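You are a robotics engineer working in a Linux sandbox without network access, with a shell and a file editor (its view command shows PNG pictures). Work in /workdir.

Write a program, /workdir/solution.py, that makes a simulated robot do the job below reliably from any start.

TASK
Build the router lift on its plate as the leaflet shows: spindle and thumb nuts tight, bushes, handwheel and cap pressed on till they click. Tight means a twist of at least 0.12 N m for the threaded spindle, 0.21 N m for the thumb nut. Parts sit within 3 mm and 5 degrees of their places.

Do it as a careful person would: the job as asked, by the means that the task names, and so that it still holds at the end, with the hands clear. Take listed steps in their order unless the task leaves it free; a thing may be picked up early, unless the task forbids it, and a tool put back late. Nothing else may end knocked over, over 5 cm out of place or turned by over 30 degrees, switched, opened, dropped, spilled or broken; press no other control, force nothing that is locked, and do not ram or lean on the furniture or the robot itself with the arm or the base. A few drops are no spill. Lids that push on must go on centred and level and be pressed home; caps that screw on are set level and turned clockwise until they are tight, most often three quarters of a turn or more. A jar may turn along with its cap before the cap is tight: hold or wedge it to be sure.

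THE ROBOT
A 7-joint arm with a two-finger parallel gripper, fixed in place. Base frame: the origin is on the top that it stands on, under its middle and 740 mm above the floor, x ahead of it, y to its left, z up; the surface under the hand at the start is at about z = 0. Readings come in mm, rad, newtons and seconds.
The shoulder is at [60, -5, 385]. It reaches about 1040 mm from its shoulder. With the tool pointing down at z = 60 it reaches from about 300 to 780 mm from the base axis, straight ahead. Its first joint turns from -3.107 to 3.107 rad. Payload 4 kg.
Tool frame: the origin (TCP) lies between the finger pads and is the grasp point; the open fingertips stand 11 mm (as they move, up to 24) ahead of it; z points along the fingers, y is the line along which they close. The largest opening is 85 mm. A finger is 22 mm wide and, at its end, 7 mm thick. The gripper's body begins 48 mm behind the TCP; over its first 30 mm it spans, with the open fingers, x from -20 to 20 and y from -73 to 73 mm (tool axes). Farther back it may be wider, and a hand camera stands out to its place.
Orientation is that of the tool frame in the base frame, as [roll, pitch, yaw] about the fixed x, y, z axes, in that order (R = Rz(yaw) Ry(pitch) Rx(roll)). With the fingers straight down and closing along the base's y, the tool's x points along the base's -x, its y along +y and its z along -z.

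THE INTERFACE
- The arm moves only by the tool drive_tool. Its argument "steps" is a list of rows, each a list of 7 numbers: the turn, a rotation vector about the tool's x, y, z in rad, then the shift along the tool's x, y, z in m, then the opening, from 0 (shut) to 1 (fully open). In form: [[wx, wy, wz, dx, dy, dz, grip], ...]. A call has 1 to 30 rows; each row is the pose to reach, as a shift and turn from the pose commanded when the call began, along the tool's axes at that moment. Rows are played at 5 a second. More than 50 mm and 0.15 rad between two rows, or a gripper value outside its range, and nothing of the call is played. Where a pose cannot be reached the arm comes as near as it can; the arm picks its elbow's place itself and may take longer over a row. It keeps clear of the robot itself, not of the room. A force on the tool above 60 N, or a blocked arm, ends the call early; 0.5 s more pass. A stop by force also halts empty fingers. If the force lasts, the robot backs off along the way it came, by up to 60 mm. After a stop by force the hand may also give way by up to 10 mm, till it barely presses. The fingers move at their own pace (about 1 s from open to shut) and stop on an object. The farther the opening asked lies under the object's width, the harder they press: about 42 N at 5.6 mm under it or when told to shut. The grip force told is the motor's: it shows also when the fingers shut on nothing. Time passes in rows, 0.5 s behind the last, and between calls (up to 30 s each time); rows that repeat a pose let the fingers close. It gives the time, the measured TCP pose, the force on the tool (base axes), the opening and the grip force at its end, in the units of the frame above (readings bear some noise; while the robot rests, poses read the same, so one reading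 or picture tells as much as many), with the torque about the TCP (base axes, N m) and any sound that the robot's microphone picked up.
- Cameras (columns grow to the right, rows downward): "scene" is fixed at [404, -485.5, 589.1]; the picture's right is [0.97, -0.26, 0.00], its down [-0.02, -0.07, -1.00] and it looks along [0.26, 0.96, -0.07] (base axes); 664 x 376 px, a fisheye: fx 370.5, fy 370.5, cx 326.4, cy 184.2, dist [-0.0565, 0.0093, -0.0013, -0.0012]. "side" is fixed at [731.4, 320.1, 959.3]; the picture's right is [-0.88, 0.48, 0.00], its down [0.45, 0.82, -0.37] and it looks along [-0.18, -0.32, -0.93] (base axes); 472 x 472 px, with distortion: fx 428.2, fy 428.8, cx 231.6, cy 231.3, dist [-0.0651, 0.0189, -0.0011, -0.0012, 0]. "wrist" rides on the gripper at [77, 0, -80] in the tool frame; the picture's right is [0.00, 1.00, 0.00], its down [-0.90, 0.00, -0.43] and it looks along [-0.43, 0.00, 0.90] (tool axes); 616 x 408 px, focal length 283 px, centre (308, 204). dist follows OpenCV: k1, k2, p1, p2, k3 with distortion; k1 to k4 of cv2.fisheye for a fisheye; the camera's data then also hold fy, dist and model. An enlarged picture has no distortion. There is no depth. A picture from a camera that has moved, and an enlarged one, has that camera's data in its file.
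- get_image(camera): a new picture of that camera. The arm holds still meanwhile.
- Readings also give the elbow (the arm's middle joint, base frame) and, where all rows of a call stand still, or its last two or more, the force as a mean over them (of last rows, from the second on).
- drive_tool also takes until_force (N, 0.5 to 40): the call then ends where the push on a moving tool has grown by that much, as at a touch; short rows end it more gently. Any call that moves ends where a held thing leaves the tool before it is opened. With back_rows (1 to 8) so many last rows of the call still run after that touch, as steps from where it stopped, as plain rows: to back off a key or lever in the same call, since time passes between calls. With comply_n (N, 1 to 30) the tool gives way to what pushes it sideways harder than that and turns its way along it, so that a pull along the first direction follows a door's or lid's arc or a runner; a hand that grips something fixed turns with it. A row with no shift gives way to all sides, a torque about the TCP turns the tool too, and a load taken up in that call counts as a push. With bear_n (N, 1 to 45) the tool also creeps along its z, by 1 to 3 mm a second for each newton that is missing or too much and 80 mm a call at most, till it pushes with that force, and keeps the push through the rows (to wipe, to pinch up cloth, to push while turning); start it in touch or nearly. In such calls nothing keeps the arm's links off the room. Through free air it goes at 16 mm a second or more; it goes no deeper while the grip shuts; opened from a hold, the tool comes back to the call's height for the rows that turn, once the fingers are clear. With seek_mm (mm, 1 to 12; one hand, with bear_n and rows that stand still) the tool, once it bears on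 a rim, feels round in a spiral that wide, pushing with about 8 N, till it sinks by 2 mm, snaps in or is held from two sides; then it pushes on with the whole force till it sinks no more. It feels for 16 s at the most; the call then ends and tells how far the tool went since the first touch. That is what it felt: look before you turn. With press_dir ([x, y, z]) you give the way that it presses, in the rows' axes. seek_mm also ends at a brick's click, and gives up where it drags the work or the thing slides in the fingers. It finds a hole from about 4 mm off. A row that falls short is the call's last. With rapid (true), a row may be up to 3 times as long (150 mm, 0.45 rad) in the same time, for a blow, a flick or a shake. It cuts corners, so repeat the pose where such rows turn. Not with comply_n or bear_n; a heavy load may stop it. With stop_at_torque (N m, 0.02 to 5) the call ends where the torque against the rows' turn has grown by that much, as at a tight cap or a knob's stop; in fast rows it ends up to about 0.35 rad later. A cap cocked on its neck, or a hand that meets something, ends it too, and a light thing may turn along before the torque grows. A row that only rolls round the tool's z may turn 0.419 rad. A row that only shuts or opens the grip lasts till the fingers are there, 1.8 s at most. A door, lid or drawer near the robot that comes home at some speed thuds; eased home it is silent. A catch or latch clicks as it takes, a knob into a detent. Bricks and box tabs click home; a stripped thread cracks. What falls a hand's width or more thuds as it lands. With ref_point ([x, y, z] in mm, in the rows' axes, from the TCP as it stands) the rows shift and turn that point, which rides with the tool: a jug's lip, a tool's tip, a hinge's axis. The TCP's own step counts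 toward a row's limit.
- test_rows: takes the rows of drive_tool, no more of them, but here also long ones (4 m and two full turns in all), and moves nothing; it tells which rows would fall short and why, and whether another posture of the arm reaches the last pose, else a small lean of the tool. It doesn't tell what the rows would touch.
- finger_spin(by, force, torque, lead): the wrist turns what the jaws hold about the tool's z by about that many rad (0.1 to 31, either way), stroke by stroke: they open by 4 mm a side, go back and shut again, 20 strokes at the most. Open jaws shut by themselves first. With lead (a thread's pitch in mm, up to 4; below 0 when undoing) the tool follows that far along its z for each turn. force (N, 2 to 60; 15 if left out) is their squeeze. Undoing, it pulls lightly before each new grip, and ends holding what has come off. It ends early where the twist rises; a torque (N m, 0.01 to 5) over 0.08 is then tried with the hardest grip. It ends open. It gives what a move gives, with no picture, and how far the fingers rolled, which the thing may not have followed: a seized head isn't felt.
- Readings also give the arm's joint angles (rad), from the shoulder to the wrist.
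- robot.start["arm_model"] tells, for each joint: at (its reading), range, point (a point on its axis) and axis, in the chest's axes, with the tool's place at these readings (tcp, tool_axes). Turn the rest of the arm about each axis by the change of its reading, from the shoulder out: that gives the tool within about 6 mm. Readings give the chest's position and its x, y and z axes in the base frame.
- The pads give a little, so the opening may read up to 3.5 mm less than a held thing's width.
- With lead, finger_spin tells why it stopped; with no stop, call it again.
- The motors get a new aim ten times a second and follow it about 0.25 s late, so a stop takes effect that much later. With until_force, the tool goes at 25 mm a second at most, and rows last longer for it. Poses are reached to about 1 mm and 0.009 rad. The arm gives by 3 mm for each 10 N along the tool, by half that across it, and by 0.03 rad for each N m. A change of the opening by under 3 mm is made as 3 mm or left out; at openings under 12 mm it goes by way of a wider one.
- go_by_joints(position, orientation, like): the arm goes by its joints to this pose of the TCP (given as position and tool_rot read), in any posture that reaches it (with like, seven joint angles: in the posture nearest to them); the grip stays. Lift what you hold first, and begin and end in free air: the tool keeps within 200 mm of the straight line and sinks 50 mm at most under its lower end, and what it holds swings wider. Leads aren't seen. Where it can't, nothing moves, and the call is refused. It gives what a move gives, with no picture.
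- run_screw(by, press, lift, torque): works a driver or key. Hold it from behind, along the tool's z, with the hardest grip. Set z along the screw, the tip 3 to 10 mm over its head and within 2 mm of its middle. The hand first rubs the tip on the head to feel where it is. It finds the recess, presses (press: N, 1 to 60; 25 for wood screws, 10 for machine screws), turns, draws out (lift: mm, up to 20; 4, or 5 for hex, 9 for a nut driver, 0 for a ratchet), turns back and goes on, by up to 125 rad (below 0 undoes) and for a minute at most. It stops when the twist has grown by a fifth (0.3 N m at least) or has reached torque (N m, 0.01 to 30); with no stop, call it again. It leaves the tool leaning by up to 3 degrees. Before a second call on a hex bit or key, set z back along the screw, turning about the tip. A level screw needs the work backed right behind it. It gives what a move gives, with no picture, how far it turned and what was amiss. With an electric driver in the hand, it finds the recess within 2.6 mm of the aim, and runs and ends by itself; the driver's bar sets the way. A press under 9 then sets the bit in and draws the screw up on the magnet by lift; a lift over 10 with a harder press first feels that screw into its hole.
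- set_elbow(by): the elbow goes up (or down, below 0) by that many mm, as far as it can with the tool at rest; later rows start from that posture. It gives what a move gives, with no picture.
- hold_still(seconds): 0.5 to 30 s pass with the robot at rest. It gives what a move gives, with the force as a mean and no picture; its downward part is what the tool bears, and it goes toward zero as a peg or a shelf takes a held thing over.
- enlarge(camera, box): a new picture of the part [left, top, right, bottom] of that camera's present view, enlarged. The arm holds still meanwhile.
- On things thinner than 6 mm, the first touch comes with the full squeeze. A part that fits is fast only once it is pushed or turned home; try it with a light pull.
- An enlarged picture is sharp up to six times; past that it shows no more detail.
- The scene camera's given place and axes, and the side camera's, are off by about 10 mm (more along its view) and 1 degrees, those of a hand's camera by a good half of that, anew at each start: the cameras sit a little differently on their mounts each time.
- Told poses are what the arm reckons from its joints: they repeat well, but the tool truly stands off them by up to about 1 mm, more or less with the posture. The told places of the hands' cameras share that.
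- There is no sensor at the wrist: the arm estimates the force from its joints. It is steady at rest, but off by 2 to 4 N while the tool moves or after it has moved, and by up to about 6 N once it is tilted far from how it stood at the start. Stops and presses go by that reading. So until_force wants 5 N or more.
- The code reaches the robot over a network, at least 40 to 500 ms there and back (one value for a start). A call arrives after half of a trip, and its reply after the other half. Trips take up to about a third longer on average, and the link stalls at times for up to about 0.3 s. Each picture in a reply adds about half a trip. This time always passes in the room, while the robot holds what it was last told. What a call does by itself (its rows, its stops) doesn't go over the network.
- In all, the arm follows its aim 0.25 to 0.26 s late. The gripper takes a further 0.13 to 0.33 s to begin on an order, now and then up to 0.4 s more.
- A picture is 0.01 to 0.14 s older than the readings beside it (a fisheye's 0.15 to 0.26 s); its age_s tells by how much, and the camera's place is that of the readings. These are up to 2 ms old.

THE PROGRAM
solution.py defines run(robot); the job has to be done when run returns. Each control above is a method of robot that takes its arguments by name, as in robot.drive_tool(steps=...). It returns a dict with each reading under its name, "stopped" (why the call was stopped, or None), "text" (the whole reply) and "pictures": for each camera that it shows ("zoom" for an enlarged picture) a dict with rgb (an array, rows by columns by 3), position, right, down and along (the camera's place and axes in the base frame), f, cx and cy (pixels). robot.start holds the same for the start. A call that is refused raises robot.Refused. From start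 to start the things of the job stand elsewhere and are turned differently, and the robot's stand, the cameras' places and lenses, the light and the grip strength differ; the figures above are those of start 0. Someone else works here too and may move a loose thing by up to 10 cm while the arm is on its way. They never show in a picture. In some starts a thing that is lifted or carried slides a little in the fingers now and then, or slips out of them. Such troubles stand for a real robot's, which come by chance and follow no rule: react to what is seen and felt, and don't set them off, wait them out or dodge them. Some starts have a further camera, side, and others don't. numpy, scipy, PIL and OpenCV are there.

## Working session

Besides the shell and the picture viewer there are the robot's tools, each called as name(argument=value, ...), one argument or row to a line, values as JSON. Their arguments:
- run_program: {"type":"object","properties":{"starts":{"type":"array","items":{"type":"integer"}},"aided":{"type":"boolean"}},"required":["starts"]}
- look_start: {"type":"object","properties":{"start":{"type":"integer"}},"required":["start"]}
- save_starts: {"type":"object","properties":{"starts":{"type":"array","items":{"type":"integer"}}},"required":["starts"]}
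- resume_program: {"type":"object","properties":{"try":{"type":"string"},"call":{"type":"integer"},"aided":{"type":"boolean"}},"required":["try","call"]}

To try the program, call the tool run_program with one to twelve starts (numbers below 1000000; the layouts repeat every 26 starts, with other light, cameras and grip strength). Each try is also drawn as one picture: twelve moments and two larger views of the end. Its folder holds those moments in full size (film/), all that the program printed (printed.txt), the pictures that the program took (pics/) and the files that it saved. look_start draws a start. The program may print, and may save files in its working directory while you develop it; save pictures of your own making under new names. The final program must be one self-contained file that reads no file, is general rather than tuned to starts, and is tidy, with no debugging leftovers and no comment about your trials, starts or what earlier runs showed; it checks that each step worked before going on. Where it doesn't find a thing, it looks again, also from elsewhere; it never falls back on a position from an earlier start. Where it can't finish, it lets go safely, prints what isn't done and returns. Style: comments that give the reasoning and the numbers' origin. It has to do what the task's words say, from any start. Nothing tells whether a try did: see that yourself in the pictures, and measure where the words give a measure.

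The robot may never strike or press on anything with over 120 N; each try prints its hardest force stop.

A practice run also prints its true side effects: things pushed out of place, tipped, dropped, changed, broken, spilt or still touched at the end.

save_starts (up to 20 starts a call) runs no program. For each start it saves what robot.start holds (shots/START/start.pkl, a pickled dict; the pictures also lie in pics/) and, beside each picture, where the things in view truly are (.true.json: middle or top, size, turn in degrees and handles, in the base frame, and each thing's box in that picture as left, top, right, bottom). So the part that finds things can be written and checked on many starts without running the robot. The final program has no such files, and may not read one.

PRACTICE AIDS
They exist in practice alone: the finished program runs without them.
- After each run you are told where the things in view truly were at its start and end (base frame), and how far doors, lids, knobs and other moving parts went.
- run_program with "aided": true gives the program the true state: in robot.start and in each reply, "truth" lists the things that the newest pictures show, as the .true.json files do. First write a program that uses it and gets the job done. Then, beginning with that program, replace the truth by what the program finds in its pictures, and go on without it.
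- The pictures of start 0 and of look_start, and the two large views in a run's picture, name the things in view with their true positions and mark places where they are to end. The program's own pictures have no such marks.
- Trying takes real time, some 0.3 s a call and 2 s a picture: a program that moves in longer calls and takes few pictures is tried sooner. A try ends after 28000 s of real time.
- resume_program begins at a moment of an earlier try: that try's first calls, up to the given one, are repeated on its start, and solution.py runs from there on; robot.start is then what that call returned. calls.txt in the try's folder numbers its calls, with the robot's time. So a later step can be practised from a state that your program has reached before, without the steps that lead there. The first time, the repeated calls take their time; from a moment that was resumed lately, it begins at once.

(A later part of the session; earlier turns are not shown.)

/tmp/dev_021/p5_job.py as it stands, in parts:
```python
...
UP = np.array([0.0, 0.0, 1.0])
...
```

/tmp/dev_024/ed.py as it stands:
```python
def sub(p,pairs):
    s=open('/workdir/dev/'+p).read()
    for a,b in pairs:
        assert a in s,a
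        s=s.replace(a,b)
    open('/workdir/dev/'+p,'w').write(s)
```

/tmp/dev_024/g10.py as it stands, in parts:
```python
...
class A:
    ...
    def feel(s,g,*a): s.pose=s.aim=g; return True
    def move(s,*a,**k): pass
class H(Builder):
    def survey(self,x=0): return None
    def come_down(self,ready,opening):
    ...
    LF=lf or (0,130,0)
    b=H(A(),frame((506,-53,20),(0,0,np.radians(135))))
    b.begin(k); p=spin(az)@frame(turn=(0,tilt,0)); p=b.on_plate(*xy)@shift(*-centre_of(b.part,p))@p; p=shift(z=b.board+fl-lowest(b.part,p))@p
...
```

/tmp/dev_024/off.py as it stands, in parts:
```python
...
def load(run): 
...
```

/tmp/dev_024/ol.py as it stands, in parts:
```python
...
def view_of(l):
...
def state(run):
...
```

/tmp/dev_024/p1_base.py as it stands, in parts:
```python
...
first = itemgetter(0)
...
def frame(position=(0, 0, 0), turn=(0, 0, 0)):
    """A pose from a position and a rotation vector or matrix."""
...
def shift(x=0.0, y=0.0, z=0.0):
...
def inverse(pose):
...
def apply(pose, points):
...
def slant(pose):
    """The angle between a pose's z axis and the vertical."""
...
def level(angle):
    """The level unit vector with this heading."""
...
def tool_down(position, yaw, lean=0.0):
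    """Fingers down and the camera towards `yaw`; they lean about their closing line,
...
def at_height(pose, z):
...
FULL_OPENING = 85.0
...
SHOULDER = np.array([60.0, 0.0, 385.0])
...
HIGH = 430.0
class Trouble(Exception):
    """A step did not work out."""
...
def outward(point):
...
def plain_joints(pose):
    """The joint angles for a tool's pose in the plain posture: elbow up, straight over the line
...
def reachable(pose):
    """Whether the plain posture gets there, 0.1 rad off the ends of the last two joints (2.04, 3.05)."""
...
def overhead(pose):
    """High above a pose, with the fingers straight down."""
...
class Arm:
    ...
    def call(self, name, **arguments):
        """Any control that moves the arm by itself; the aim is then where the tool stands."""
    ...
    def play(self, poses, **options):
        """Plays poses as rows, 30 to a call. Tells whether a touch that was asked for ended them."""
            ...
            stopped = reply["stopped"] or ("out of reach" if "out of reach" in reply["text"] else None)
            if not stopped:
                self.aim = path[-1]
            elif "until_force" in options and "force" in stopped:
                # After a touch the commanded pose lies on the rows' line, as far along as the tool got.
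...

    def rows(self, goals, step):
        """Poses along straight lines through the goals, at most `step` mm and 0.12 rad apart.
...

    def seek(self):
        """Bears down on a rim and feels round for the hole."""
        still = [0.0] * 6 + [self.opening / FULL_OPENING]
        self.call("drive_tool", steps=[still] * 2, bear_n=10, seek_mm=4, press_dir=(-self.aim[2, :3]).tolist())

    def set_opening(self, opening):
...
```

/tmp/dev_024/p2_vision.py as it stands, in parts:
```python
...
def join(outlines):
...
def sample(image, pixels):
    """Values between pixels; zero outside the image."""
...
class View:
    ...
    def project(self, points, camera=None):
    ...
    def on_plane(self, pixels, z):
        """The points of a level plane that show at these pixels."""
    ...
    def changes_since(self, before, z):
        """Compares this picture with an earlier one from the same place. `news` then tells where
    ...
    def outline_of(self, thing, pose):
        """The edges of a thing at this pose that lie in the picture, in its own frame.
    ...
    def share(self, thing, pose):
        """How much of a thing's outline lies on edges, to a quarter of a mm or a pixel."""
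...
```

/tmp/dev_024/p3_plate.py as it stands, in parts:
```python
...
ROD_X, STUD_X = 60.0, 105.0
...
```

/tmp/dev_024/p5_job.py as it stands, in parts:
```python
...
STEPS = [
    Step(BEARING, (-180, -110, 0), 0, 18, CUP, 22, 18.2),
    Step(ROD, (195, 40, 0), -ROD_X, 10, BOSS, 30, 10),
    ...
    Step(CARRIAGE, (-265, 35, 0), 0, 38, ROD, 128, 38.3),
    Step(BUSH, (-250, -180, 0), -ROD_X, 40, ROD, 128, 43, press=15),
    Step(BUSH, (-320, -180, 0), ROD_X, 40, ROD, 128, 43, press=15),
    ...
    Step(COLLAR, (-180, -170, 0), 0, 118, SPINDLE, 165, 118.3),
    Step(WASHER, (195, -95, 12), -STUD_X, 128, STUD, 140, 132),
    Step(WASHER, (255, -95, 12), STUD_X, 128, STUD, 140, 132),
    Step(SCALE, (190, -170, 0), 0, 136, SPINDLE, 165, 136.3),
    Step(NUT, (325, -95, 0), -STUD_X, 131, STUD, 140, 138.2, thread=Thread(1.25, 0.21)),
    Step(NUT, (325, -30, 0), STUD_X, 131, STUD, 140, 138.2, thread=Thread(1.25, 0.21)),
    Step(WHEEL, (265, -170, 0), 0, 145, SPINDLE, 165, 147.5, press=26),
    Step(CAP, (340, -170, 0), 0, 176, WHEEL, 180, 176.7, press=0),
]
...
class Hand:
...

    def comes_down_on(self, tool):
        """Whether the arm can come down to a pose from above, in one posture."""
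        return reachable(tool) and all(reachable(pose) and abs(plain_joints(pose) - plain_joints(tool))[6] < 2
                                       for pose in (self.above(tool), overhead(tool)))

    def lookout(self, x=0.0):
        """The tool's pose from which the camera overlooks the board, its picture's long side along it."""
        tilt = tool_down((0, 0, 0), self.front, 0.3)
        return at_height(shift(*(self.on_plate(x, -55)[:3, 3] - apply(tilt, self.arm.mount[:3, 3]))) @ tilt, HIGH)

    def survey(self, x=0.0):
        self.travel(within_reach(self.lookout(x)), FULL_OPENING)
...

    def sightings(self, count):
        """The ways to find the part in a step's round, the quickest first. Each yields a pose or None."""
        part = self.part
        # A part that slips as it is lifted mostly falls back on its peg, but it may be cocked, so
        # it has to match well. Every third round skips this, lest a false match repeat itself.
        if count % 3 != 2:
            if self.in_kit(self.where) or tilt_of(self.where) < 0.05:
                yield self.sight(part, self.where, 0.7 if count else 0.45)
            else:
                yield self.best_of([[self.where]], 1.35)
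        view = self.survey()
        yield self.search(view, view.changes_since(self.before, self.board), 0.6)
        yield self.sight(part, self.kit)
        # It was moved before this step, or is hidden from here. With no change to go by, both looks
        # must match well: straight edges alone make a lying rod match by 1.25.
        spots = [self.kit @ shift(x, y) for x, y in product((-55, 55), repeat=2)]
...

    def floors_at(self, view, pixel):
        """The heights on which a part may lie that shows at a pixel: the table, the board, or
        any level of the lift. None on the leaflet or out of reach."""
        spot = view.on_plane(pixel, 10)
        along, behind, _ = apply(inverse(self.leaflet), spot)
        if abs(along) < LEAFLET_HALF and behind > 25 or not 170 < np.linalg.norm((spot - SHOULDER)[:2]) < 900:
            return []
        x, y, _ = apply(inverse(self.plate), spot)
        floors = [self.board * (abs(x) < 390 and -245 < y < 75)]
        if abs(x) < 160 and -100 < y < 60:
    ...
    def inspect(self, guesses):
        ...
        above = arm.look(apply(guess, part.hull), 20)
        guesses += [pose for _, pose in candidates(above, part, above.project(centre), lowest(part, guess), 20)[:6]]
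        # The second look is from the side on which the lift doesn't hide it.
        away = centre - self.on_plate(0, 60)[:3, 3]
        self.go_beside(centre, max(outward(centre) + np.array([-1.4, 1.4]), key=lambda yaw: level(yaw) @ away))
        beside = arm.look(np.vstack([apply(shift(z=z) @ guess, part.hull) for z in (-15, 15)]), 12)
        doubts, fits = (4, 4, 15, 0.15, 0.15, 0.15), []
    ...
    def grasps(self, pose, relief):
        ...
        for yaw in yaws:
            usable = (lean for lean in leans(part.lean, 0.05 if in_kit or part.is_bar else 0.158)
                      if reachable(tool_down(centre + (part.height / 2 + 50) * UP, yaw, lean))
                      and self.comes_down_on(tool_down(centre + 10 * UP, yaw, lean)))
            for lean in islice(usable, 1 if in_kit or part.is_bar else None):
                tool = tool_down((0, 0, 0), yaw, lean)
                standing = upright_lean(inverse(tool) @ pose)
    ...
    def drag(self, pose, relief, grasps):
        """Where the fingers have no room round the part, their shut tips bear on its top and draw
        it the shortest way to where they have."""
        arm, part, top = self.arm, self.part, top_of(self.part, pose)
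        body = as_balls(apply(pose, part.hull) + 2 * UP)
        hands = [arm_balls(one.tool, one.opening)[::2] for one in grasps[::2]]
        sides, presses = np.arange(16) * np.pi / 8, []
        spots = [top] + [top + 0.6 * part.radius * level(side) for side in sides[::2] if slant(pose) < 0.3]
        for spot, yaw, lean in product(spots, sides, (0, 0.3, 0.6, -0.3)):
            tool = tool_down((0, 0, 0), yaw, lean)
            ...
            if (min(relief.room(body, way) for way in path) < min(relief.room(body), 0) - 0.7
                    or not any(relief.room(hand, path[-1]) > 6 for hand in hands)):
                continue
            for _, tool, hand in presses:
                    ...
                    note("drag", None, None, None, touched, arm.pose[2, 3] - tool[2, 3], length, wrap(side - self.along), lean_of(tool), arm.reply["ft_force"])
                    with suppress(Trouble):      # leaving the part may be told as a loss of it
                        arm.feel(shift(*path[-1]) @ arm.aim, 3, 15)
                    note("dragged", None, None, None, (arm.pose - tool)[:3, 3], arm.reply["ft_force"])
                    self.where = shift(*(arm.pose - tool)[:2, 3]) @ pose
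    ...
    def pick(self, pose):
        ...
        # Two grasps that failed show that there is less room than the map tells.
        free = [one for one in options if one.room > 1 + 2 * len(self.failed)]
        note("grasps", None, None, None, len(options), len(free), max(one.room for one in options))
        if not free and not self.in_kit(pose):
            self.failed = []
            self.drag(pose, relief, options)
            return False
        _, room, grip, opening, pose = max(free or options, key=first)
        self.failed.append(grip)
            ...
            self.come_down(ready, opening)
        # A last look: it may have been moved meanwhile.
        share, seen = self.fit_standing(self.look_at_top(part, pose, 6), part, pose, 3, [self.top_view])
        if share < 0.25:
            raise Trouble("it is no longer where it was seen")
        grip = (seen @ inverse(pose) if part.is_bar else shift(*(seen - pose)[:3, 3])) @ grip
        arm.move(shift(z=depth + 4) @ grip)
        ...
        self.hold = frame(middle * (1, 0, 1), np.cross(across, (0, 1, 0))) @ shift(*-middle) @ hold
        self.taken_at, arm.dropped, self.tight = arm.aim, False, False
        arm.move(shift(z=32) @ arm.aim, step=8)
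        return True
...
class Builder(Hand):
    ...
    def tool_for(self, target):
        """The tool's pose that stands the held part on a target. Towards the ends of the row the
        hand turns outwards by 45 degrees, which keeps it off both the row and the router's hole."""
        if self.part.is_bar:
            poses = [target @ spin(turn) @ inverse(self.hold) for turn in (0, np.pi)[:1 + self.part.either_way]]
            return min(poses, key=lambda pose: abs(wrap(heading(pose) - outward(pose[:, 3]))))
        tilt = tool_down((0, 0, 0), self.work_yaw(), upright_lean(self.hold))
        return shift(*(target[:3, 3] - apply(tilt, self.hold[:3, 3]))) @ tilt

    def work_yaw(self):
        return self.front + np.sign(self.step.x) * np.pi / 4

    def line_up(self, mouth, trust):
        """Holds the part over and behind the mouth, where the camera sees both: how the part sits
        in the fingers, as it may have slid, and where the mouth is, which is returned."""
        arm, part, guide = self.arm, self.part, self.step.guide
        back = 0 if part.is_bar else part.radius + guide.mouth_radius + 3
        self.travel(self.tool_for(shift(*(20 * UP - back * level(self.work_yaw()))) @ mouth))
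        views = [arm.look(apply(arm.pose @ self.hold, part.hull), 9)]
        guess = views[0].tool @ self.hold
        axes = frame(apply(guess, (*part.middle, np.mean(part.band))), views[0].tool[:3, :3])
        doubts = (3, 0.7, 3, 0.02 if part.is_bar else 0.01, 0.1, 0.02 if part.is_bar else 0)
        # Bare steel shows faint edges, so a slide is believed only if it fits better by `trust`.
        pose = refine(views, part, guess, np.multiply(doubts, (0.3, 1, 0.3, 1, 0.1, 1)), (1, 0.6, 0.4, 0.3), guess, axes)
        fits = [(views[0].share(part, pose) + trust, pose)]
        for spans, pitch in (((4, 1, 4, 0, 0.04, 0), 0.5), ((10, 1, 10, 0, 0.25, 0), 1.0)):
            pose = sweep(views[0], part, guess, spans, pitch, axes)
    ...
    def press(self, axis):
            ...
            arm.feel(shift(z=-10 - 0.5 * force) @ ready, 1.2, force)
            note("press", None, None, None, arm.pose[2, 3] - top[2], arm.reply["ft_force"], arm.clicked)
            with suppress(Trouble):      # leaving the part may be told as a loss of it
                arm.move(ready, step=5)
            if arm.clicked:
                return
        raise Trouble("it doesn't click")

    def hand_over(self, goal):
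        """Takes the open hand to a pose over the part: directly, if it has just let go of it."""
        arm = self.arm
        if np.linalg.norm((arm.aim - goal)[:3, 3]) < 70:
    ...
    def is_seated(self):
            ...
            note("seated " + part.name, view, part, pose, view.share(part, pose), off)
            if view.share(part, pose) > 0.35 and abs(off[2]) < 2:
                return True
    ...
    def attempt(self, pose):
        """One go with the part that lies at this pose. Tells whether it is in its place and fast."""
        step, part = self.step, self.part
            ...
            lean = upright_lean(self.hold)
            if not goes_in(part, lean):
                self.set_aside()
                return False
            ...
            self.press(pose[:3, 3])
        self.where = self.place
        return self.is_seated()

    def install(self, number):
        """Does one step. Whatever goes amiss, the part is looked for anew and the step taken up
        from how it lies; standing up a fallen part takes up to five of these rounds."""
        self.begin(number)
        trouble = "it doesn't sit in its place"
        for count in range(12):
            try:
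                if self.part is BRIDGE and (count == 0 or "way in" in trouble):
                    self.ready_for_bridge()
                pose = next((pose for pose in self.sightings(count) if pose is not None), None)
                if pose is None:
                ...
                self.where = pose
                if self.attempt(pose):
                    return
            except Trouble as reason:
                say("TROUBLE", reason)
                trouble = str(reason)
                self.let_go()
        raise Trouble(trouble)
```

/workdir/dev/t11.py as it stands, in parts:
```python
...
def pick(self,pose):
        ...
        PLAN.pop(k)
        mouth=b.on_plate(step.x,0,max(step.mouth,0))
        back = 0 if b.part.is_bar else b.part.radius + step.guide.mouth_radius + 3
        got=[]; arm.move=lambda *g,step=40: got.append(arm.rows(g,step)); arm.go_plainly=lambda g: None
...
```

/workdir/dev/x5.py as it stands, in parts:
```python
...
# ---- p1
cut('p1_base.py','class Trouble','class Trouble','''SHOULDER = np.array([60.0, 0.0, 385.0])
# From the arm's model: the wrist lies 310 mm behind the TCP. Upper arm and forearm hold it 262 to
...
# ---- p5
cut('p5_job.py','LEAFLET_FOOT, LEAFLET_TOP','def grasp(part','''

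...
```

View /workdir/tmp/m.png

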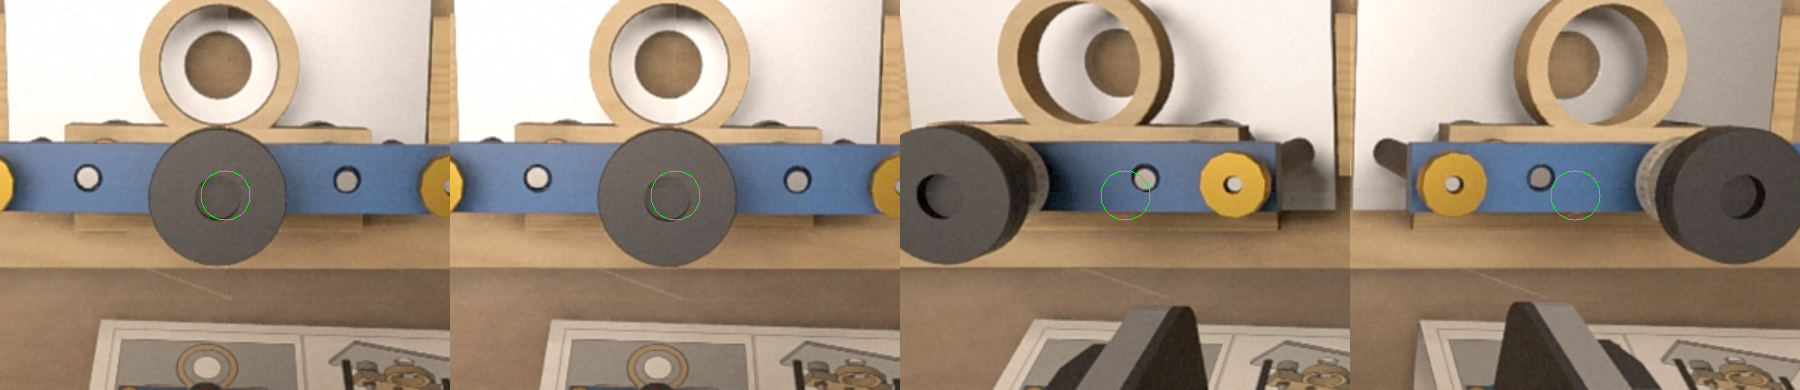

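```bash
cd /workdir/dev; cat > x6.py <<'EOF'
from ed import sub
sub('p1_base.py',[
('''            if not stopped:
                self.aim = path[-1]
''','''            if not stopped:
                self.aim = self.pose if "bear_n" in options else path[-1]
'''),
('''    def seek(self):
        """Bears down on a rim and feels round for the hole."""
        still = [0.0] * 6 + [self.opening / FULL_OPENING]
        self.call("drive_tool", steps=[still] * 2, bear_n=10, seek_mm=4, press_dir=(-self.aim[2, :3]).tolist())
''','''    def bear(self, goal, **options):
        """A level move on which the tool bears straight down with 10 N."""
        self.play(self.rows([self.aim, goal], 8), bear_n=10, press_dir=(-self.aim[2, :3]).tolist(), **options)

    def seek(self):
        """Bears down on a rim and feels round for the hole."""
        still = [0.0] * 6 + [self.opening / FULL_OPENING]
        self.call("drive_tool", steps=[still] * 2, bear_n=10, seek_mm=4, press_dir=(-self.aim[2, :3]).tolist())
'''),
('''    def bear(self, goal, **options):''','''    def bear(self, goal):'''),
(''', bear_n=10, press_dir=(-self.aim[2, :3]).tolist(), **options)''',''', bear_n=10, press_dir=(-self.aim[2, :3]).tolist())'''),
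])
sub('p5_job.py',[
("Step(BEARING, (-180, -110, 0), 0, 18, CUP, 22, 18.2)","Step(BEARING, (-180, -110, 0), 0, 18.5, CUP, 22, 18.2)"),
("-ROD_X, 40, ROD, 128, 43, press=15)","-ROD_X, 40, ROD, 128, 43, press=18)"),
(" ROD_X, 40, ROD, 128, 43, press=15)"," ROD_X, 40, ROD, 128, 43, press=18)"),
("-STUD_X, 128, STUD, 140, 132)","-STUD_X, 128.8, STUD, 140, 132)"),
(" STUD_X, 128, STUD, 140, 132)"," STUD_X, 128.8, STUD, 140, 132)"),
("0, 136, SPINDLE, 165, 136.3)","0, 137, SPINDLE, 165, 136.8)"),
("0, 145, SPINDLE, 165, 147.5, press=26)","0, 146.4, SPINDLE, 165, 147.5, press=26)"),
("0, 176, WHEEL, 180, 176.7, press=0)","0, 177.7, WHEEL, 181.4, 178, press=0)"),
# lookout
('''        """The tool's pose from which the camera overlooks the board, its picture's long side along it."""
        tilt = tool_down((0, 0, 0), self.front, 0.3)
        return at_height(shift(*(self.on_plate(x, -55)[:3, 3] - apply(tilt, self.arm.mount[:3, 3]))) @ tilt, HIGH)
''','''        """The tool's pose from which the camera overlooks the board, its picture's long side along
        it. Straight over the row, the lift hides least."""
        tilt = tool_down((0, 0, 0), self.front, 0.4)
        return at_height(shift(*(self.on_plate(x)[:3, 3] - apply(tilt, self.arm.mount[:3, 3]))) @ tilt, HIGH)
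'''),
# search area
('''        any level of the lift. None on the leaflet or out of reach."""
        spot = view.on_plane(pixel, 10)
        along, behind, _ = apply(inverse(self.leaflet), spot)
        if abs(along) < LEAFLET_HALF and behind > 25 or not 170 < np.linalg.norm((spot - SHOULDER)[:2]) < 900:
            return []
        x, y, _ = apply(inverse(self.plate), spot)
''','''        any level of the lift. None on the leaflet, or so far off the board that walls may be near."""
        spot = view.on_plane(pixel, 10)
        along, behind, _ = apply(inverse(self.leaflet), spot)
        x, y, _ = apply(inverse(self.plate), spot)
        if abs(along) < LEAFLET_HALF and behind > 25 or abs(x) > 450 or not -330 < y < 190 + 0.15 * x:
            return []
'''),
('''        # The second look is from the side on which the lift doesn't hide it.
        away = centre - self.on_plate(0, 60)[:3, 3]
        self.go_beside(centre, max(outward(centre) + np.array([-1.4, 1.4]), key=lambda yaw: level(yaw) @ away))
''','''        # The second look is from the side on which the lift doesn't hide it; far from the lift,
        # from the side that keeps the hand over the board.
        away = centre - self.on_plate(0, 30)[:3, 3]
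        away *= 1 if np.linalg.norm(away[:2]) < 220 else -1
        self.go_beside(centre, max(outward(centre) + np.array([-1.4, 1.4]), key=lambda yaw: level(yaw) @ away))
'''),
# flipped guess
('''        guesses += [pose for _, pose in candidates(above, part, above.project(centre), lowest(part, guess), 20)[:6]]
''','''        guesses += [pose for _, pose in candidates(above, part, above.project(centre), lowest(part, guess), 20)[:6]]
        if not part.either_way and not part.is_bar:
            guesses += [flipped(part, pose) for pose in guesses[-6:-4]]
'''),
('''            if view.share(part, pose) > 0.35 and abs(off[2]) < 2:''','''            if view.share(part, pose) > 0.35 and abs(off[2]) < 2.4:'''),
# press
('''            note("press", None, None, None, arm.pose[2, 3] - top[2], arm.reply["ft_force"], arm.clicked)
''','''            note("press", None, None, None, arm.pose[2, 3] - top[2], arm.reply["ft_force"], arm.clicked, arm.width, arm.reply["gripper_force"])
'''),
('''            if arm.clicked:
                return
        raise Trouble("it doesn't click")
''','''            if arm.clicked:
                # A finger that brushed a rod on the way up would draw it out.
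                note("pressed", None, None, None, arm.width, arm.reply["gripper_force"])
                arm.set_opening(self.part.width + 10)
                return
        raise Trouble("it doesn't click")
'''),
])
EOF
python3 x6.py; cat > g11.py <<'EOF'
exec(open('ol.py').read())
def note(*a): pass
class A: clicked=False
class H(Builder):
    def survey(self,x=0): return None
def leaflet_in(v,plate): return plate@shift(0,105,-20)
def tf(b,target,yaw):
    tilt = tool_down((0, 0, 0), yaw, upright_lean(b.hold)); return shift(*(target[:3, 3] - apply(tilt, b.hold[:3, 3]))) @ tilt
for org in ((470,-53),(541,18),(541,-53),(506,-88)):
    b=H(A(),frame((*org,20),(0,0,np.radians(135)))); print(org)
    for k in range(20):
        b.begin(k); part,step=b.part,b.step
        if part.is_bar: continue
        rel=b.relief(b.place[:3,3]); out=[]
        for lean in (-0.62,-0.33,0,0.45,0.78):
            if lean<-0.5 and part.height<100: out.append('      -     '); continue
            p=np.eye(4); g=grasp(part,p,tool_down((0,0,0),0,lean),[band_floor(part,p)]); b.hold=inverse(g)
            res=[]
            for turn in sorted(np.arange(-12,13)*0.25,key=abs):
                t=tf(b,b.on_plate(step.x,0,step.rest),b.work_yaw()+turn)
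                ok=b.comes_down_on(t) and reachable(b.above(t,max(26,t[2,3]-b.board-step.rest)))
                res.append((turn,rel.room(arm_balls(t,part.width+10)) if ok else -99))
            good=[r for r in res if r[1]>2]
            out.append(f"{res[0][1]:4.0f}" + (f">{good[0][0]:5.2f}/{good[0][1]:2.0f}" if good and good[0][0] else '         ' if good else '  none   '))
        if org==(470,-53) or any('>' in o or 'none' in o for o in out): print('  ',k,part.name[:8].ljust(8),' | '.join(out))
EOF
python3 g11.py
```

```text
(470, -53)
   0 thrust b       -      |   13          |   13          |  -99>-0.25/13 |  -99>-2.50/ 9
   1 guide ro  -99>-0.50/ 2 |    7          |   14          |   17          |  -99> 0.25/18
   2 guide ro   -3>-0.50/ 7 |    7          |   14          |   17          |   18         
   3 rubber b       -      |   -5>-0.50/ 9 |    7          |   11          |  -99> 0.25/ 7
   4 rubber b       -      |   -5> 0.50/ 9 |    7          |   11          |   13         
   6 bush           -      |   -5> 1.25/ 7 |    7          |   11          |  -99> 0.25/10
   7 bush           -      |   -5>-1.25/ 7 |    7          |   11          |   11         
   8 threaded   30          |   34          |   34          |   33          |  -99>-0.25/24
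   9 pillar t  -99> 0.50/ 9 |    9          |    9          |    3          |   -6> 0.75/ 8
   10 pillar t    9          |    9          |    9          |    3          |   -6> 2.25/ 6
   12 brass co       -      |   10          |   10          |   10          |   10         
   13 pillar w       -      |   12          |   12          |   12          |   12         
   14 pillar w       -      |   12          |   12          |   12          |   12         
   15 scale ri       -      |   18          |   18          |   18          |   18         
   16 thumb nu       -      |   49          |   49          |   49          |   49         
   17 thumb nu       -      |   49          |   49          |   49          |   49         
   18 handwhee       -      |   49          |   49          |   49          |   49         
   19 hub cap        -      |   49          |   49          |   49          |   49         
(541, 18)
   0 thrust b       -      |   13          |   13          |  -99>-0.25/13 |  -37>-2.50/ 9
   1 guide ro  -99> 0.75/12 |    7          |   14          |   17          |   18         
   2 guide ro   -3>-0.50/ 7 |    7          |   14          |   17          |   18         
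   3 rubber b       -      |   -5>-0.50/ 9 |    7          |   11          |   13         
   4 rubber b       -      |   -5> 0.50/ 9 |    7          |   11          |   13         
   6 bush           -      |   -5> 1.25/ 7 |    7          |   11          |   11         
   7 bush           -      |   -5>-1.25/ 7 |    7          |   11          |   11         
   8 threaded   30          |   34          |   34          |   33          |  -99>-0.25/24
   9 pillar t  -99> 1.00/ 4 |    9          |    9          |    3          |   -6> 0.50/ 3
   10 pillar t    9          |    9          |    9          |    3          |   -6>-0.75/ 8
   12 brass co       -      |   10          |   10          |   10          |  -99>-0.25/ 9
   15 scale ri       -      |   18          |   18          |   18          |  -99>-0.25/17
   18 handwhee       -      |   49          |   49          |   49          |  -99>-0.25/49
(541, -53)
   0 thrust b       -      |   13          |   13          |   13          |  -99>-2.50/ 9
   1 guide ro  -99> 0.75/12 |    7          |   14          |   17          |   18         
   2 guide ro   -3>-0.50/ 7 |    7          |   14          |   17          |   18         
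   3 rubber b       -      |   -5>-0.50/ 9 |    7          |   11          |   13         
   4 rubber b       -      |   -5> 0.50/ 9 |    7          |   11          |   13         
   6 bush           -      |   -5> 1.25/ 7 |    7          |   11          |   11         
   7 bush           -      |   -5>-1.25/ 7 |    7          |   11          |   11         
   9 pillar t  -99> 1.00/ 4 |    9          |    9          |    3          |   -6> 0.75/ 8
   10 pillar t    9          |    9          |    9          |    3          |   -6>-2.25/ 9
(506, -88)
   0 thrust b       -      |   13          |   13          |   13          |  -99>-2.50/ 9
   1 guide ro  -99> 0.50/ 7 |    7          |   14          |  -99>-0.25/18 |   18         
   2 guide ro   -3>-0.50/ 7 |    7          |   14          |   17          |   18         
   3 rubber b       -      |   -5>-0.50/ 9 |    7          |   11          |   13         
   4 rubber b       -      |   -5> 0.50/ 9 |    7          |   11          |   13         
   6 bush           -      |   -5> 1.25/ 7 |    7          |   11          |   11         
   7 bush           -      |   -5>-1.25/ 7 |    7          |   11          |   11         
   9 pillar t  -99> 0.75/ 8 |    9          |    9          |    3          |   -6> 0.75/ 8
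   10 pillar t    9          |    9          |    9          |    3          |   -6> 2.25/ 6
```

```bash
cd /workdir/dev; cat > x7.py <<'EOF'
from ed import sub
sub('p5_job.py',[
# grasps regardless of reach
('''            usable = (lean for lean in leans(part.lean, 0.05 if in_kit or part.is_bar else 0.158)
                      if reachable(tool_down(centre + (part.height / 2 + 50) * UP, yaw, lean))
                      and self.comes_down_on(tool_down(centre + 10 * UP, yaw, lean)))
            for lean in islice(usable, 1 if in_kit or part.is_bar else None):
''','''            usable = (lean for lean in leans(part.lean) if self.comes_down_on(tool_down(centre + 10 * UP, yaw, lean), part))
            for lean in islice(usable, 1) if in_kit or part.is_bar else leans(part.lean, 0.158):
'''),
('''    def comes_down_on(self, tool):
        """Whether the arm can come down to a pose from above, in one posture."""
        return reachable(tool) and all(reachable(pose) and abs(plain_joints(pose) - plain_joints(tool))[6] < 2
                                       for pose in (self.above(tool), overhead(tool)))
''','''    def comes_down_on(self, tool, part=None):
        """Whether the arm can come straight down to a pose from above, in one posture; and go
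        up again with a part."""
        height = 0 if part is None else part.height
        poses = (tool, shift(z=height / 2 + 40) @ tool, self.above(tool, max(26, 0.8 * height)), overhead(tool))
        return all(reachable(pose) and abs(plain_joints(pose) - plain_joints(tool))[6] < 2 for pose in poses)
'''),
('''        hands = [arm_balls(one.tool, one.opening)[::2] for one in grasps[::2]]
''','''        hands = [(one.tool, arm_balls(one.tool, one.opening)[::2]) for one in grasps[::2]]
'''),
('''product(spots, sides, (0, 0.3, 0.6, -0.3)):''','''product(spots, sides, (0, 0.3, 0.6, 0.9, -0.3)):'''),
('''                    or not any(relief.room(hand, path[-1]) > 6 for hand in hands)):
''','''                    or not any(relief.room(hand, path[-1]) > 6 and self.comes_down_on(shift(*0.7 * path[-1]) @ tool, part)
                               for tool, hand in hands)):
'''),
('''                    with suppress(Trouble):      # leaving the part may be told as a loss of it
                        arm.feel(shift(*path[-1]) @ arm.aim, 3, 15)
''','''                    if touched:
                        with suppress(Trouble):      # leaving the part may be told as a loss of it
                            arm.bear(shift(*path[-1]) @ arm.aim)
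'''),
('''        """Where the fingers have no room round the part, their shut tips bear on its top and draw
        it the shortest way to where they have."""''','''        """Where the fingers can't get round the part, their shut tips bear on its top and draw it
        the shortest way to where they can."""'''),
('''        free = [one for one in options if one.room > 1 + 2 * len(self.failed)]
''','''        free = [one for one in options if self.in_kit(pose)
                or one.room > 1 + 2 * len(self.failed) and self.comes_down_on(one.tool, part)]
'''),
('''        if not free and not self.in_kit(pose):
''','''        if not free:
'''),
('''max(free or options, key=first)''','''max(free, key=first)'''),
('''        if share < 0.25:
            raise Trouble("it is no longer where it was seen")
''','''        if share < (0.1 if is_long(part) and slant(pose) > 0.5 else 0.25):
            raise Trouble("it is no longer where it was seen")
'''),
('''        # A last look: it may have been moved meanwhile.
''','''        # A last look: it may have been moved meanwhile. The flanks of lying steel show but faintly.
'''),
# entry yaw
('''        """The tool's pose that stands the held part on a target. Towards the ends of the row the
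        hand turns outwards by 45 degrees, which keeps it off both the row and the router's hole."""
''','''        """The tool's pose that stands the held part on a target."""
'''),
('''        tilt = tool_down((0, 0, 0), self.work_yaw(), upright_lean(self.hold))
''','''        tilt = tool_down((0, 0, 0), self.entry_yaw, upright_lean(self.hold))
'''),
('''    def work_yaw(self):
        return self.front + np.sign(self.step.x) * np.pi / 4
''','''    def work_yaw(self):
        """Towards the ends of the row the hand turns outwards by 45 degrees, which keeps it off
        both the row and the router's hole."""
        return self.front + np.sign(self.step.x) * np.pi / 4

    def plan_entry(self):
        """Finds the yaw for putting the held part in, if there is one: a hand that leans may have
        to turn from the usual one, to reach the place and to keep off the lift."""
        part, rest = self.part, self.on_plate(self.step.x, 0, self.step.rest)
        relief = self.relief(rest[:3, 3])
        for turn in sorted(np.arange(-6, 7) * 0.25, key=abs):
            self.entry_yaw = self.work_yaw() + turn
            tool = self.tool_for(rest)
            if part.is_bar or self.comes_down_on(tool, part) and relief.room(arm_balls(tool, part.width + 10)) > 2:
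                return True
        return False
'''),
('''back * level(self.work_yaw()))''','''back * level(self.entry_yaw))'''),
('''            if not goes_in(part, lean):
                self.set_aside()''','''            if not (goes_in(part, lean) and self.plan_entry()):
                self.set_aside()'''),
# rounds
('''    def sightings(self, count):
        """The ways to find the part in a step's round, the quickest first. Each yields a pose or None."""
        part = self.part
        # A part that slips as it is lifted mostly falls back on its peg, but it may be cocked, so
        # it has to match well. Every third round skips this, lest a false match repeat itself.
        if count % 3 != 2:
            if self.in_kit(self.where) or tilt_of(self.where) < 0.05:
                yield self.sight(part, self.where, 0.7 if count else 0.45)
            else:
                yield self.best_of([[self.where]], 1.35)
''','''    def sightings(self, setbacks):
        """The ways to find the part, the quickest first. Each yields a pose or None."""
        part = self.part
        # A part that slips as it is lifted mostly falls back on its peg, but it may be cocked, so
        # it has to match well. Every second setback skips this, lest a false match repeat itself.
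        if setbacks % 2 or not setbacks:
            if self.in_kit(self.where) or tilt_of(self.where) < 0.05:
                yield self.sight(part, self.where, 0.7 if setbacks else 0.45)
            else:
                yield self.best_of([[self.where]], 1.35)
'''),
('''        yield self.sight(part, self.kit)
''','''        yield self.sight(part, self.kit)
        yield self.sight(part, self.place, 0.7)
'''),
('''        trouble = "it doesn't sit in its place"
        for count in range(12):
''','''        trouble, setbacks = "it doesn't get to its place", 0
        for count in range(16):
'''),
('''self.sightings(count) if''','''self.sightings(setbacks) if'''),
('''                if self.attempt(pose):
                    return
            except Trouble as reason:
                say("TROUBLE", reason)
                trouble = str(reason)
''','''                if self.attempt(pose):
                    return
                setbacks = 0
            except Trouble as reason:
                say("TROUBLE", reason)
                trouble, setbacks = str(reason), setbacks + 1
'''),
('''        self.where = self.place
        return self.is_seated()
''','''        self.where = self.place
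        if not self.is_seated():
            raise Trouble("it doesn't sit in its place")
        return True
'''),
('''        """One go with the part that lies at this pose. Tells whether it is in its place and fast."""''',
 '''        """One go with the part that lies at this pose. Tells whether it is now in its place and
        fast, or has only been brought to where it can be taken better."""'''),
])
sub('t11.py',[("        mouth=b.on_plate(step.x,0,max(step.mouth,0))\n","        mouth=b.on_plate(step.x,0,max(step.mouth,0)); b.plan_entry()\n")])
EOF
python3 x7.py; python3 g9.py; python3 - <<'EOF'
s=open('g10.py').read()
s=s.replace("    def move(s,*a,**k): pass\n","    def move(s,*a,**k): pass\n    def bear(s,g): s.pose=s.aim=g\n")
s=s.replace("cases=[","cases=[(7,(-331,-160),1.44,0.8,0,None),(7,(-331,-160),1.44,1.5,0,None),(11,(-3,-136),0,0,8,None),(4,(-370,-200),1.2,0.9,0,None),(16,(-360,-200),3.14,0.9,0,None),").replace("frame((506,-53,20)","frame((541,18,20)")
open('g10.py','w').write(s)
EOF
python3 g10.py | grep -v "grasps\|plan"
```

```text
0:16/0/-0.00/+14 1:24/0/-0.05/+14 2:10/0/-0.15/+14 3:15/0/-0.00/+14 4:17/0/0.10/+14 5:49/-20/0.15/+14 6:12/0/0.05/+14 7:13/0/0.25/+14 8:49/-0/-0.20/+14 9:18/0/-0.00/+14 10:49/0/-0.00/+14 11:5/-51/-0.00/+7 12:45/0/-0.00/+14 13:10/14/-0.00/+14 14:10/14/-0.00/+14 15:12/-29/-0.00/+14 16:17/0/-0.00/+14 17:17/0/-0.00/+14 18:49/0/-0.00/+14 19:49/0/-0.00/+14 8
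0:16/0/-0.00/+14 1:23/0/-0.00/+14 2:10/14/-0.00/+14 3:17/0/0.10/+14 4:21/0/0.30/+14 5:49/-28/0.15/+14 6:13/0/0.25/+14 7:15/0/0.45/+14 8:49/-0/-0.00/+14 9:18/0/-0.00/+14 10:49/0/-0.00/+14 11:5/-57/-0.00/+7 12:42/0/0.05/+14 13:10/14/-0.00/+14 14:10/0/-0.00/+14 15:10/-29/-0.00/+14 16:17/0/-0.00/+14 17:17/0/-0.00/+14 18:49/0/-0.00/+14 19:49/0/-0.00/+14 9
0:16/0/-0.00/+14 1:25/0/-0.00/+14 2:10/0/-0.10/+14 3:15/0/0.05/+14 4:20/0/0.25/+14 5:49/-19/0.15/+14 6:14/0/0.20/+14 7:15/0/0.40/+14 8:49/0/-0.15/+14 9:18/0/-0.00/+14 10:49/0/-0.00/+14 11:5/-47/-0.00/+7 12:46/0/-0.00/+14 13:10/14/-0.00/+14 14:10/14/-0.00/+14 15:16/-29/-0.00/+14 16:17/0/-0.00/+14 17:17/0/-0.00/+14 18:49/0/-0.00/+14 19:49/0/-0.00/+14 9
0:16/0/-0.00/+14 1:24/0/-0.00/+14 2:9/0/-0.00/+14 3:17/0/-0.00/+14 4:20/0/0.15/+14 5:49/-30/0.15/+14 6:14/0/0.15/+14 7:13/0/0.30/+14 8:49/0/-0.00/+14 9:19/0/-0.00/+14 10:49/0/-0.00/+14 11:5/-61/-0.00/+7 12:41/0/-0.00/+14 13:10/14/-0.00/+14 14:10/0/-0.00/+14 15:16/-43/-0.00/+14 16:17/0/-0.00/+14 17:17/0/-0.00/+14 18:49/0/-0.00/+14 19:49/0/-0.00/+14 7
bush 7 (-331, -160) 1.44
    come down [-311. -140.   70.] yaw -134.0 lean 0.79 open 39.0
    ok 0.2 s
bush 7 (-331, -160) 1.44
    come down [-329. -131.   69.] yaw -94.0 lean 0.95 open 39.0
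    ok 0.2 s
bridge 11 (-3, -136) 0
    come down [  -3. -136.   52.] yaw -135.0 lean 0.0 open 0
    drag [1.0, -8.0, 30.0, -2.36, 0.0, 0.0]
    -> [ -24. -157.   13.] 0.9 s
    come down [ -24. -157.   62.] yaw 180.0 lean -0.0 open 46
    ok 0.2 s
rubber buffer 4 (-370, -200) 1.2
    come down [-358. -185.   84.] yaw -128.0 lean 0.63 open 46.84
    ok 0.2 s
thumb nut 16 (-360, -200) 3.14
    come down [-350. -192.   57.] yaw -141.0 lean 0.95 open 43.3
    ok 1.9 s
thumb nut 17 (168.4, -4.8) 0
    come down [171.  -6.  59.] yaw -28.0 lean -0.16 open 36.3
    ok 1.4 s
scale ring 15 (65.5, -61) 0
    come down [ 74. -65.  63.] yaw 152.0 lean 0.79 open 46.9
    ok 1.4 s
pillar tube 9 (9, 101) 1.571
    come down [  9. 101.  32.] yaw -135.0 lean 0.0 open 0
    drag [1.0, -8.0, 45.0, 0.0, 0.0, 0.0]
    -> [ 54. 101. -11.] 0.6 s
    come down [ 99. 110.  44.] yaw -169.0 lean 0.16 open 24.92
    ok 0.5 s
threaded spindle 8 (-56, 120) 1.571
    come down [-44. 120.  36.] yaw 180.0 lean 0.0 open 18.939999999999998
    ok 0.4 s
guide rod 2 (102, 56) 1.571
    come down [143.  78.  57.] yaw -151.0 lean 0.0 open 25.98
    ok 0.5 s
thrust bearing 0 (-113, 140) 1.571
    come down [-121.  138.   52.] yaw -163.0 lean -0.31 open 32.9
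    ok 0.5 s
handwheel 18 (265, -160) 0.9
    come down [ 275. -144.   93.] yaw -123.0 lean 0.95 open 69.9
    ok 0.3 s
thumb nut 16 (200, -60) 3.141592653589793
    come down [203. -69.  59.] yaw 110.0 lean 0.79 open 43.3
    ok 1.7 s
bush 7 (0, -215) 1.571
    come down [  30. -215.   68.] yaw -180.0 lean 0.95 open 39.0
    ok 0.3 s
hub cap 19 (0, 95) 3.141592653589793
    come down [ 3. 94. 29.] yaw 157.0 lean -0.3 open 0
    drag [1.0, -8.0, 165.0, 0.0, -0.3, 0.0]
    -> [165.  95. -15.] 2.5 s
    come down [165.  95.  37.] yaw -94.0 lean 0.0 open 39.96
    ok 1.6 s
pillar washer 13 (150, -20) 0
    come down [157. -32.  37.] yaw 90.0 lean 0.9 open 0
    drag [1.0, -8.0, 15.0, -1.18, 0.9, 0.0]
    -> [156. -34.   2.] 2.1 s
    come down [162. -34.  49.] yaw 174.0 lean 0.63 open 35.9
    ok 1.6 s
pillar washer 13 (90, -60) 0
    come down [ 95. -64.  59.] yaw 140.0 lean 0.63 open 35.9
    ok 1.6 s
brass collar 12 (-100, -60) 1.571
    come down [-100.  -60.   80.] yaw -123.0 lean -0.31 open 37.9
    ok 0.4 s
bush 6 (-110, -80) 1.571
    come down [-114.  -71.   79.] yaw -65.0 lean 0.0 open 39.0
    ok 0.4 s
thumb nut 16 (-135, 20) 0
    come down [-138.   21.   60.] yaw 158.0 lean -0.31 open 43.3
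    ok 1.4 s
rubber buffer 3 (-100, -40) 0
    come down [-100.  -40.   63.] yaw -123.0 lean -0.31 open 53.84
    ok 1.5 s
```

```bash
cd /workdir/dev; python3 - <<'EOF'
from ed import sub
sub('p5_job.py',[("        self.taken_at, arm.dropped, self.tight = arm.aim, False, False\n","        self.taken_at = arm.aim\n        arm.dropped = arm.clicked = self.tight = False\n")])
EOF
cat > d5.py <<'EOF'
exec(open('ol.py').read())
import re
for s in (26,27,30,31,32,34,35,36):
    r=f'024s{s}'; L=load(r); plate,_=state(r); steps={}; k=None
    for l in open(f'/workdir/runs/024_start{s}/log.txt'):
        if l.startswith('STEP'): k=int(l.split()[1])
        m=re.match(r'\[(\d+)\]',l)
        if m: steps[int(m[1])]=k
    before=None; cur=None; out=[]
    for i,l in enumerate(L):
        if l['tag']=='leaflet': before=l; cur=None
        elif l['tag']=='search':
            cur=None
            if np.linalg.norm(l['tool'][:3,3]-before['tool'][:3,3])<5:
                cur=view_of(l); cur.changes_since(view_of(before),plate[2,3])
        elif l['tag'].startswith('sight') or l['tag']=='grasps': cur=None
        elif l['tag']=='beside' and cur is not None:
            part=STEPS[steps[i]].part; p=l['pose']; pts=apply(p,cur.outline_of(part,p).points)
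            px=cur.project(pts); cells=np.unique((px//5).astype(int),axis=0)*5+2
            cov=sample(cur.news,cells.astype(float)).mean() if len(px) else 0
            key=(steps[i],tuple((l['values'][1]/15).round()))
            if key not in [o[0] for o in out]: out.append((key,f"{s}:{i} {part.name[:8]:8} sh {l['values'][0]:.2f} cov {cov:.2f} {l['values'][1].round()} t{l['values'][2]:.1f}"))
    print('\n'.join(o[1] for o in out[:13]))
EOF
python3 d5.py
```

```text
26:19 thrust b sh 1.39 cov 1.00 [ 0.  3. 32.] t1.6
26:26 thrust b sh 1.02 cov 1.00 [   2. -215.   14.] t1.6
26:35 thrust b sh 1.20 cov 0.92 [ -15. -232.   13.] t1.6
26:46 thrust b sh 1.64 cov 1.00 [ -49. -220.    7.] t0.0
26:149 bush     sh 1.68 cov 1.00 [ 57. -23.  54.] t0.0
26:173 bush     sh 0.40 cov 0.99 [  0. -14. -13.] t0.1
26:175 bush     sh 0.43 cov 0.31 [ 55. -58. 154.] t1.3
26:177 bush     sh 0.49 cov 0.96 [-10. -78. 173.] t2.6
26:181 bush     sh 0.46 cov 0.50 [ -7. -57. 166.] t2.7
26:183 bush     sh 1.15 cov 0.36 [-60.   0.  55.] t0.1
26:221 threaded sh 0.50 cov 0.09 [244.  70.   2.] t1.6
26:223 threaded sh 0.37 cov 0.03 [ -10. -105.  179.] t1.8
26:225 threaded sh 0.34 cov 0.06 [ 14. -99. 190.] t1.3
27:68 rubber b sh 1.62 cov 1.00 [-204.  -70.    5.] t0.0
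27:97 bush     sh 1.65 cov 1.00 [-231. -121.   15.] t3.1
27:104 bush     sh 1.53 cov 1.00 [   2. -215.   11.] t1.4
27:210 pillar w sh 1.46 cov 1.00 [-71.  -4. 130.] t0.0
27:217 pillar w sh 1.78 cov 1.00 [-61. -14. 130.] t0.0
27:247 scale ri sh 1.40 cov 0.96 [ 191. -173.   10.] t0.3
27:279 thumb nu sh 1.31 cov 1.00 [149.  54.   2.] t0.0
27:296 thumb nu sh 1.46 cov 1.00 [105.   1. 134.] t0.0
27:298 thumb nu sh 0.69 cov 0.71 [120.  -8.  49.] t1.6
27:300 thumb nu sh 0.67 cov 0.31 [260.  31.  16.] t1.7
27:315 thumb nu sh 0.33 cov 0.74 [130.   0.  57.] t1.4
27:317 thumb nu sh 1.27 cov 1.00 [   1. -214.   14.] t1.6
27:324 thumb nu sh 1.24 cov 1.00 [   8. -215.    2.] t0.0
30:106 bush     sh 1.56 cov 1.00 [-331. -161.   11.] t1.4
30:218 pillar w sh 1.66 cov 1.00 [ 212. -143.    2.] t0.0
30:237 scale ri sh 1.51 cov 1.00 [ 73. -45.  16.] t0.0
30:243 scale ri sh 1.51 cov 1.00 [ 156. -105.    5.] t0.0
31:30 guide ro sh 1.18 cov 1.00 [-46. 128. -20.] t1.6
31:32 guide ro sh 0.47 cov 0.92 [188.  38.  81.] t0.1
31:34 guide ro sh 0.86 cov 0.33 [209.  69.  -2.] t1.6
31:41 guide ro sh 0.85 cov 1.00 [  -2. -216.    5.] t1.6
31:43 guide ro sh 0.45 cov 0.69 [194.  40.  52.] t0.6
31:58 guide ro sh 0.78 cov 0.00 [ -30. -172.   17.] t1.6
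31:69 guide ro sh 0.62 cov 0.10 [184.  28.  -5.] t1.6
31:80 guide ro sh 0.56 cov 0.27 [182.  70.  -2.] t1.6
31:103 guide ro sh 0.87 cov 1.00 [   0. -218.    9.] t1.6
31:141 guide ro sh 0.31 cov 1.00 [192.  39.  37.] t0.4
31:143 guide ro sh 0.78 cov 0.00 [ -39. -175.   48.] t1.6
32:19 thrust b sh 1.84 cov 0.99 [-182. -103.   11.] t0.4
32:75 rubber b sh 1.31 cov 1.00 [-109.  -35.   15.] t0.0
32:121 bush     sh 1.85 cov 1.00 [-224. -130.   14.] t0.0
32:154 pillar t sh 1.28 cov 1.00 [-29.   2. 115.] t0.0
32:207 brass co sh 0.04 cov 0.22 [-438.  297.   -9.] t0.1
32:211 brass co sh 1.70 cov 0.04 [-118. -152.    9.] t0.0
32:309 hub cap  sh 0.72 cov 0.04 [ -3. -50. 182.] t0.3
32:311 hub cap  sh 1.01 cov 0.02 [-104.    0.  157.] t0.1
32:313 hub cap  sh 0.70 cov 0.06 [104.  -0. 142.] t0.3
34:22 thrust b sh 1.26 cov 0.06 [-140. -115.    6.] t0.0
34:24 thrust b sh 0.68 cov 0.08 [-181. -171.    9.] t0.4
34:26 thrust b sh 0.77 cov 0.04 [-249. -182.   22.] t0.1
34:43 thrust b sh 1.28 cov 1.00 [-171.  -73.    6.] t0.0
34:128 bush     sh 1.21 cov 0.96 [-315. -175.   20.] t0.6
34:148 threaded sh 0.67 cov 0.90 [123.  38.  22.] t1.7
34:150 threaded sh 0.79 cov 0.91 [123.  38.  24.] t1.7
34:152 threaded sh 0.53 cov 0.21 [259.  30.  28.] t1.6
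34:160 threaded sh 0.51 cov 0.83 [97. 41. 11.] t1.7
34:171 threaded sh 0.67 cov 0.94 [  -1. -212.    1.] t1.6
34:181 threaded sh 0.72 cov 1.00 [ -28. -213.    2.] t1.6
34:228 threaded sh 0.42 cov 0.13 [   2. -101.   99.] t1.7
34:230 threaded sh 0.48 cov 0.10 [258.  72.   5.] t1.6
35:90 bush     sh 0.46 cov 0.29 [-54.   7. 160.] t1.3
35:92 bush     sh 0.52 cov 0.31 [ 53.   1. 157.] t1.3
35:94 bush     sh 0.33 cov 0.32 [ -1.   9. 127.] t1.1
35:98 bush     sh 0.77 cov 0.03 [-185. -171.    2.] t0.4
35:100 bush     sh 1.51 cov 0.10 [-186. -204.   14.] t0.0
35:174 bridge   sh 1.96 cov 1.00 [  -3. -136.   13.] t0.0
36:41 guide ro sh 0.91 cov 0.38 [222.  70.  -3.] t1.6
36:43 guide ro sh 0.93 cov 0.84 [243.  51.  40.] t1.6
36:45 guide ro sh 0.82 cov 0.57 [262.  70.  -1.] t1.6
36:50 guide ro sh 0.16 cov 0.42 [-322.  194.    8.] t0.5
36:52 guide ro sh 1.12 cov 1.00 [181.  33.  87.] t0.0
36:54 guide ro sh 0.55 cov 0.12 [-289.  144.  -16.] t0.7
36:154 pillar t sh 1.89 cov 1.00 [231. -23.  55.] t0.0
36:230 scale ri sh 1.46 cov 0.23 [ 153. -170.    5.] t0.0
```

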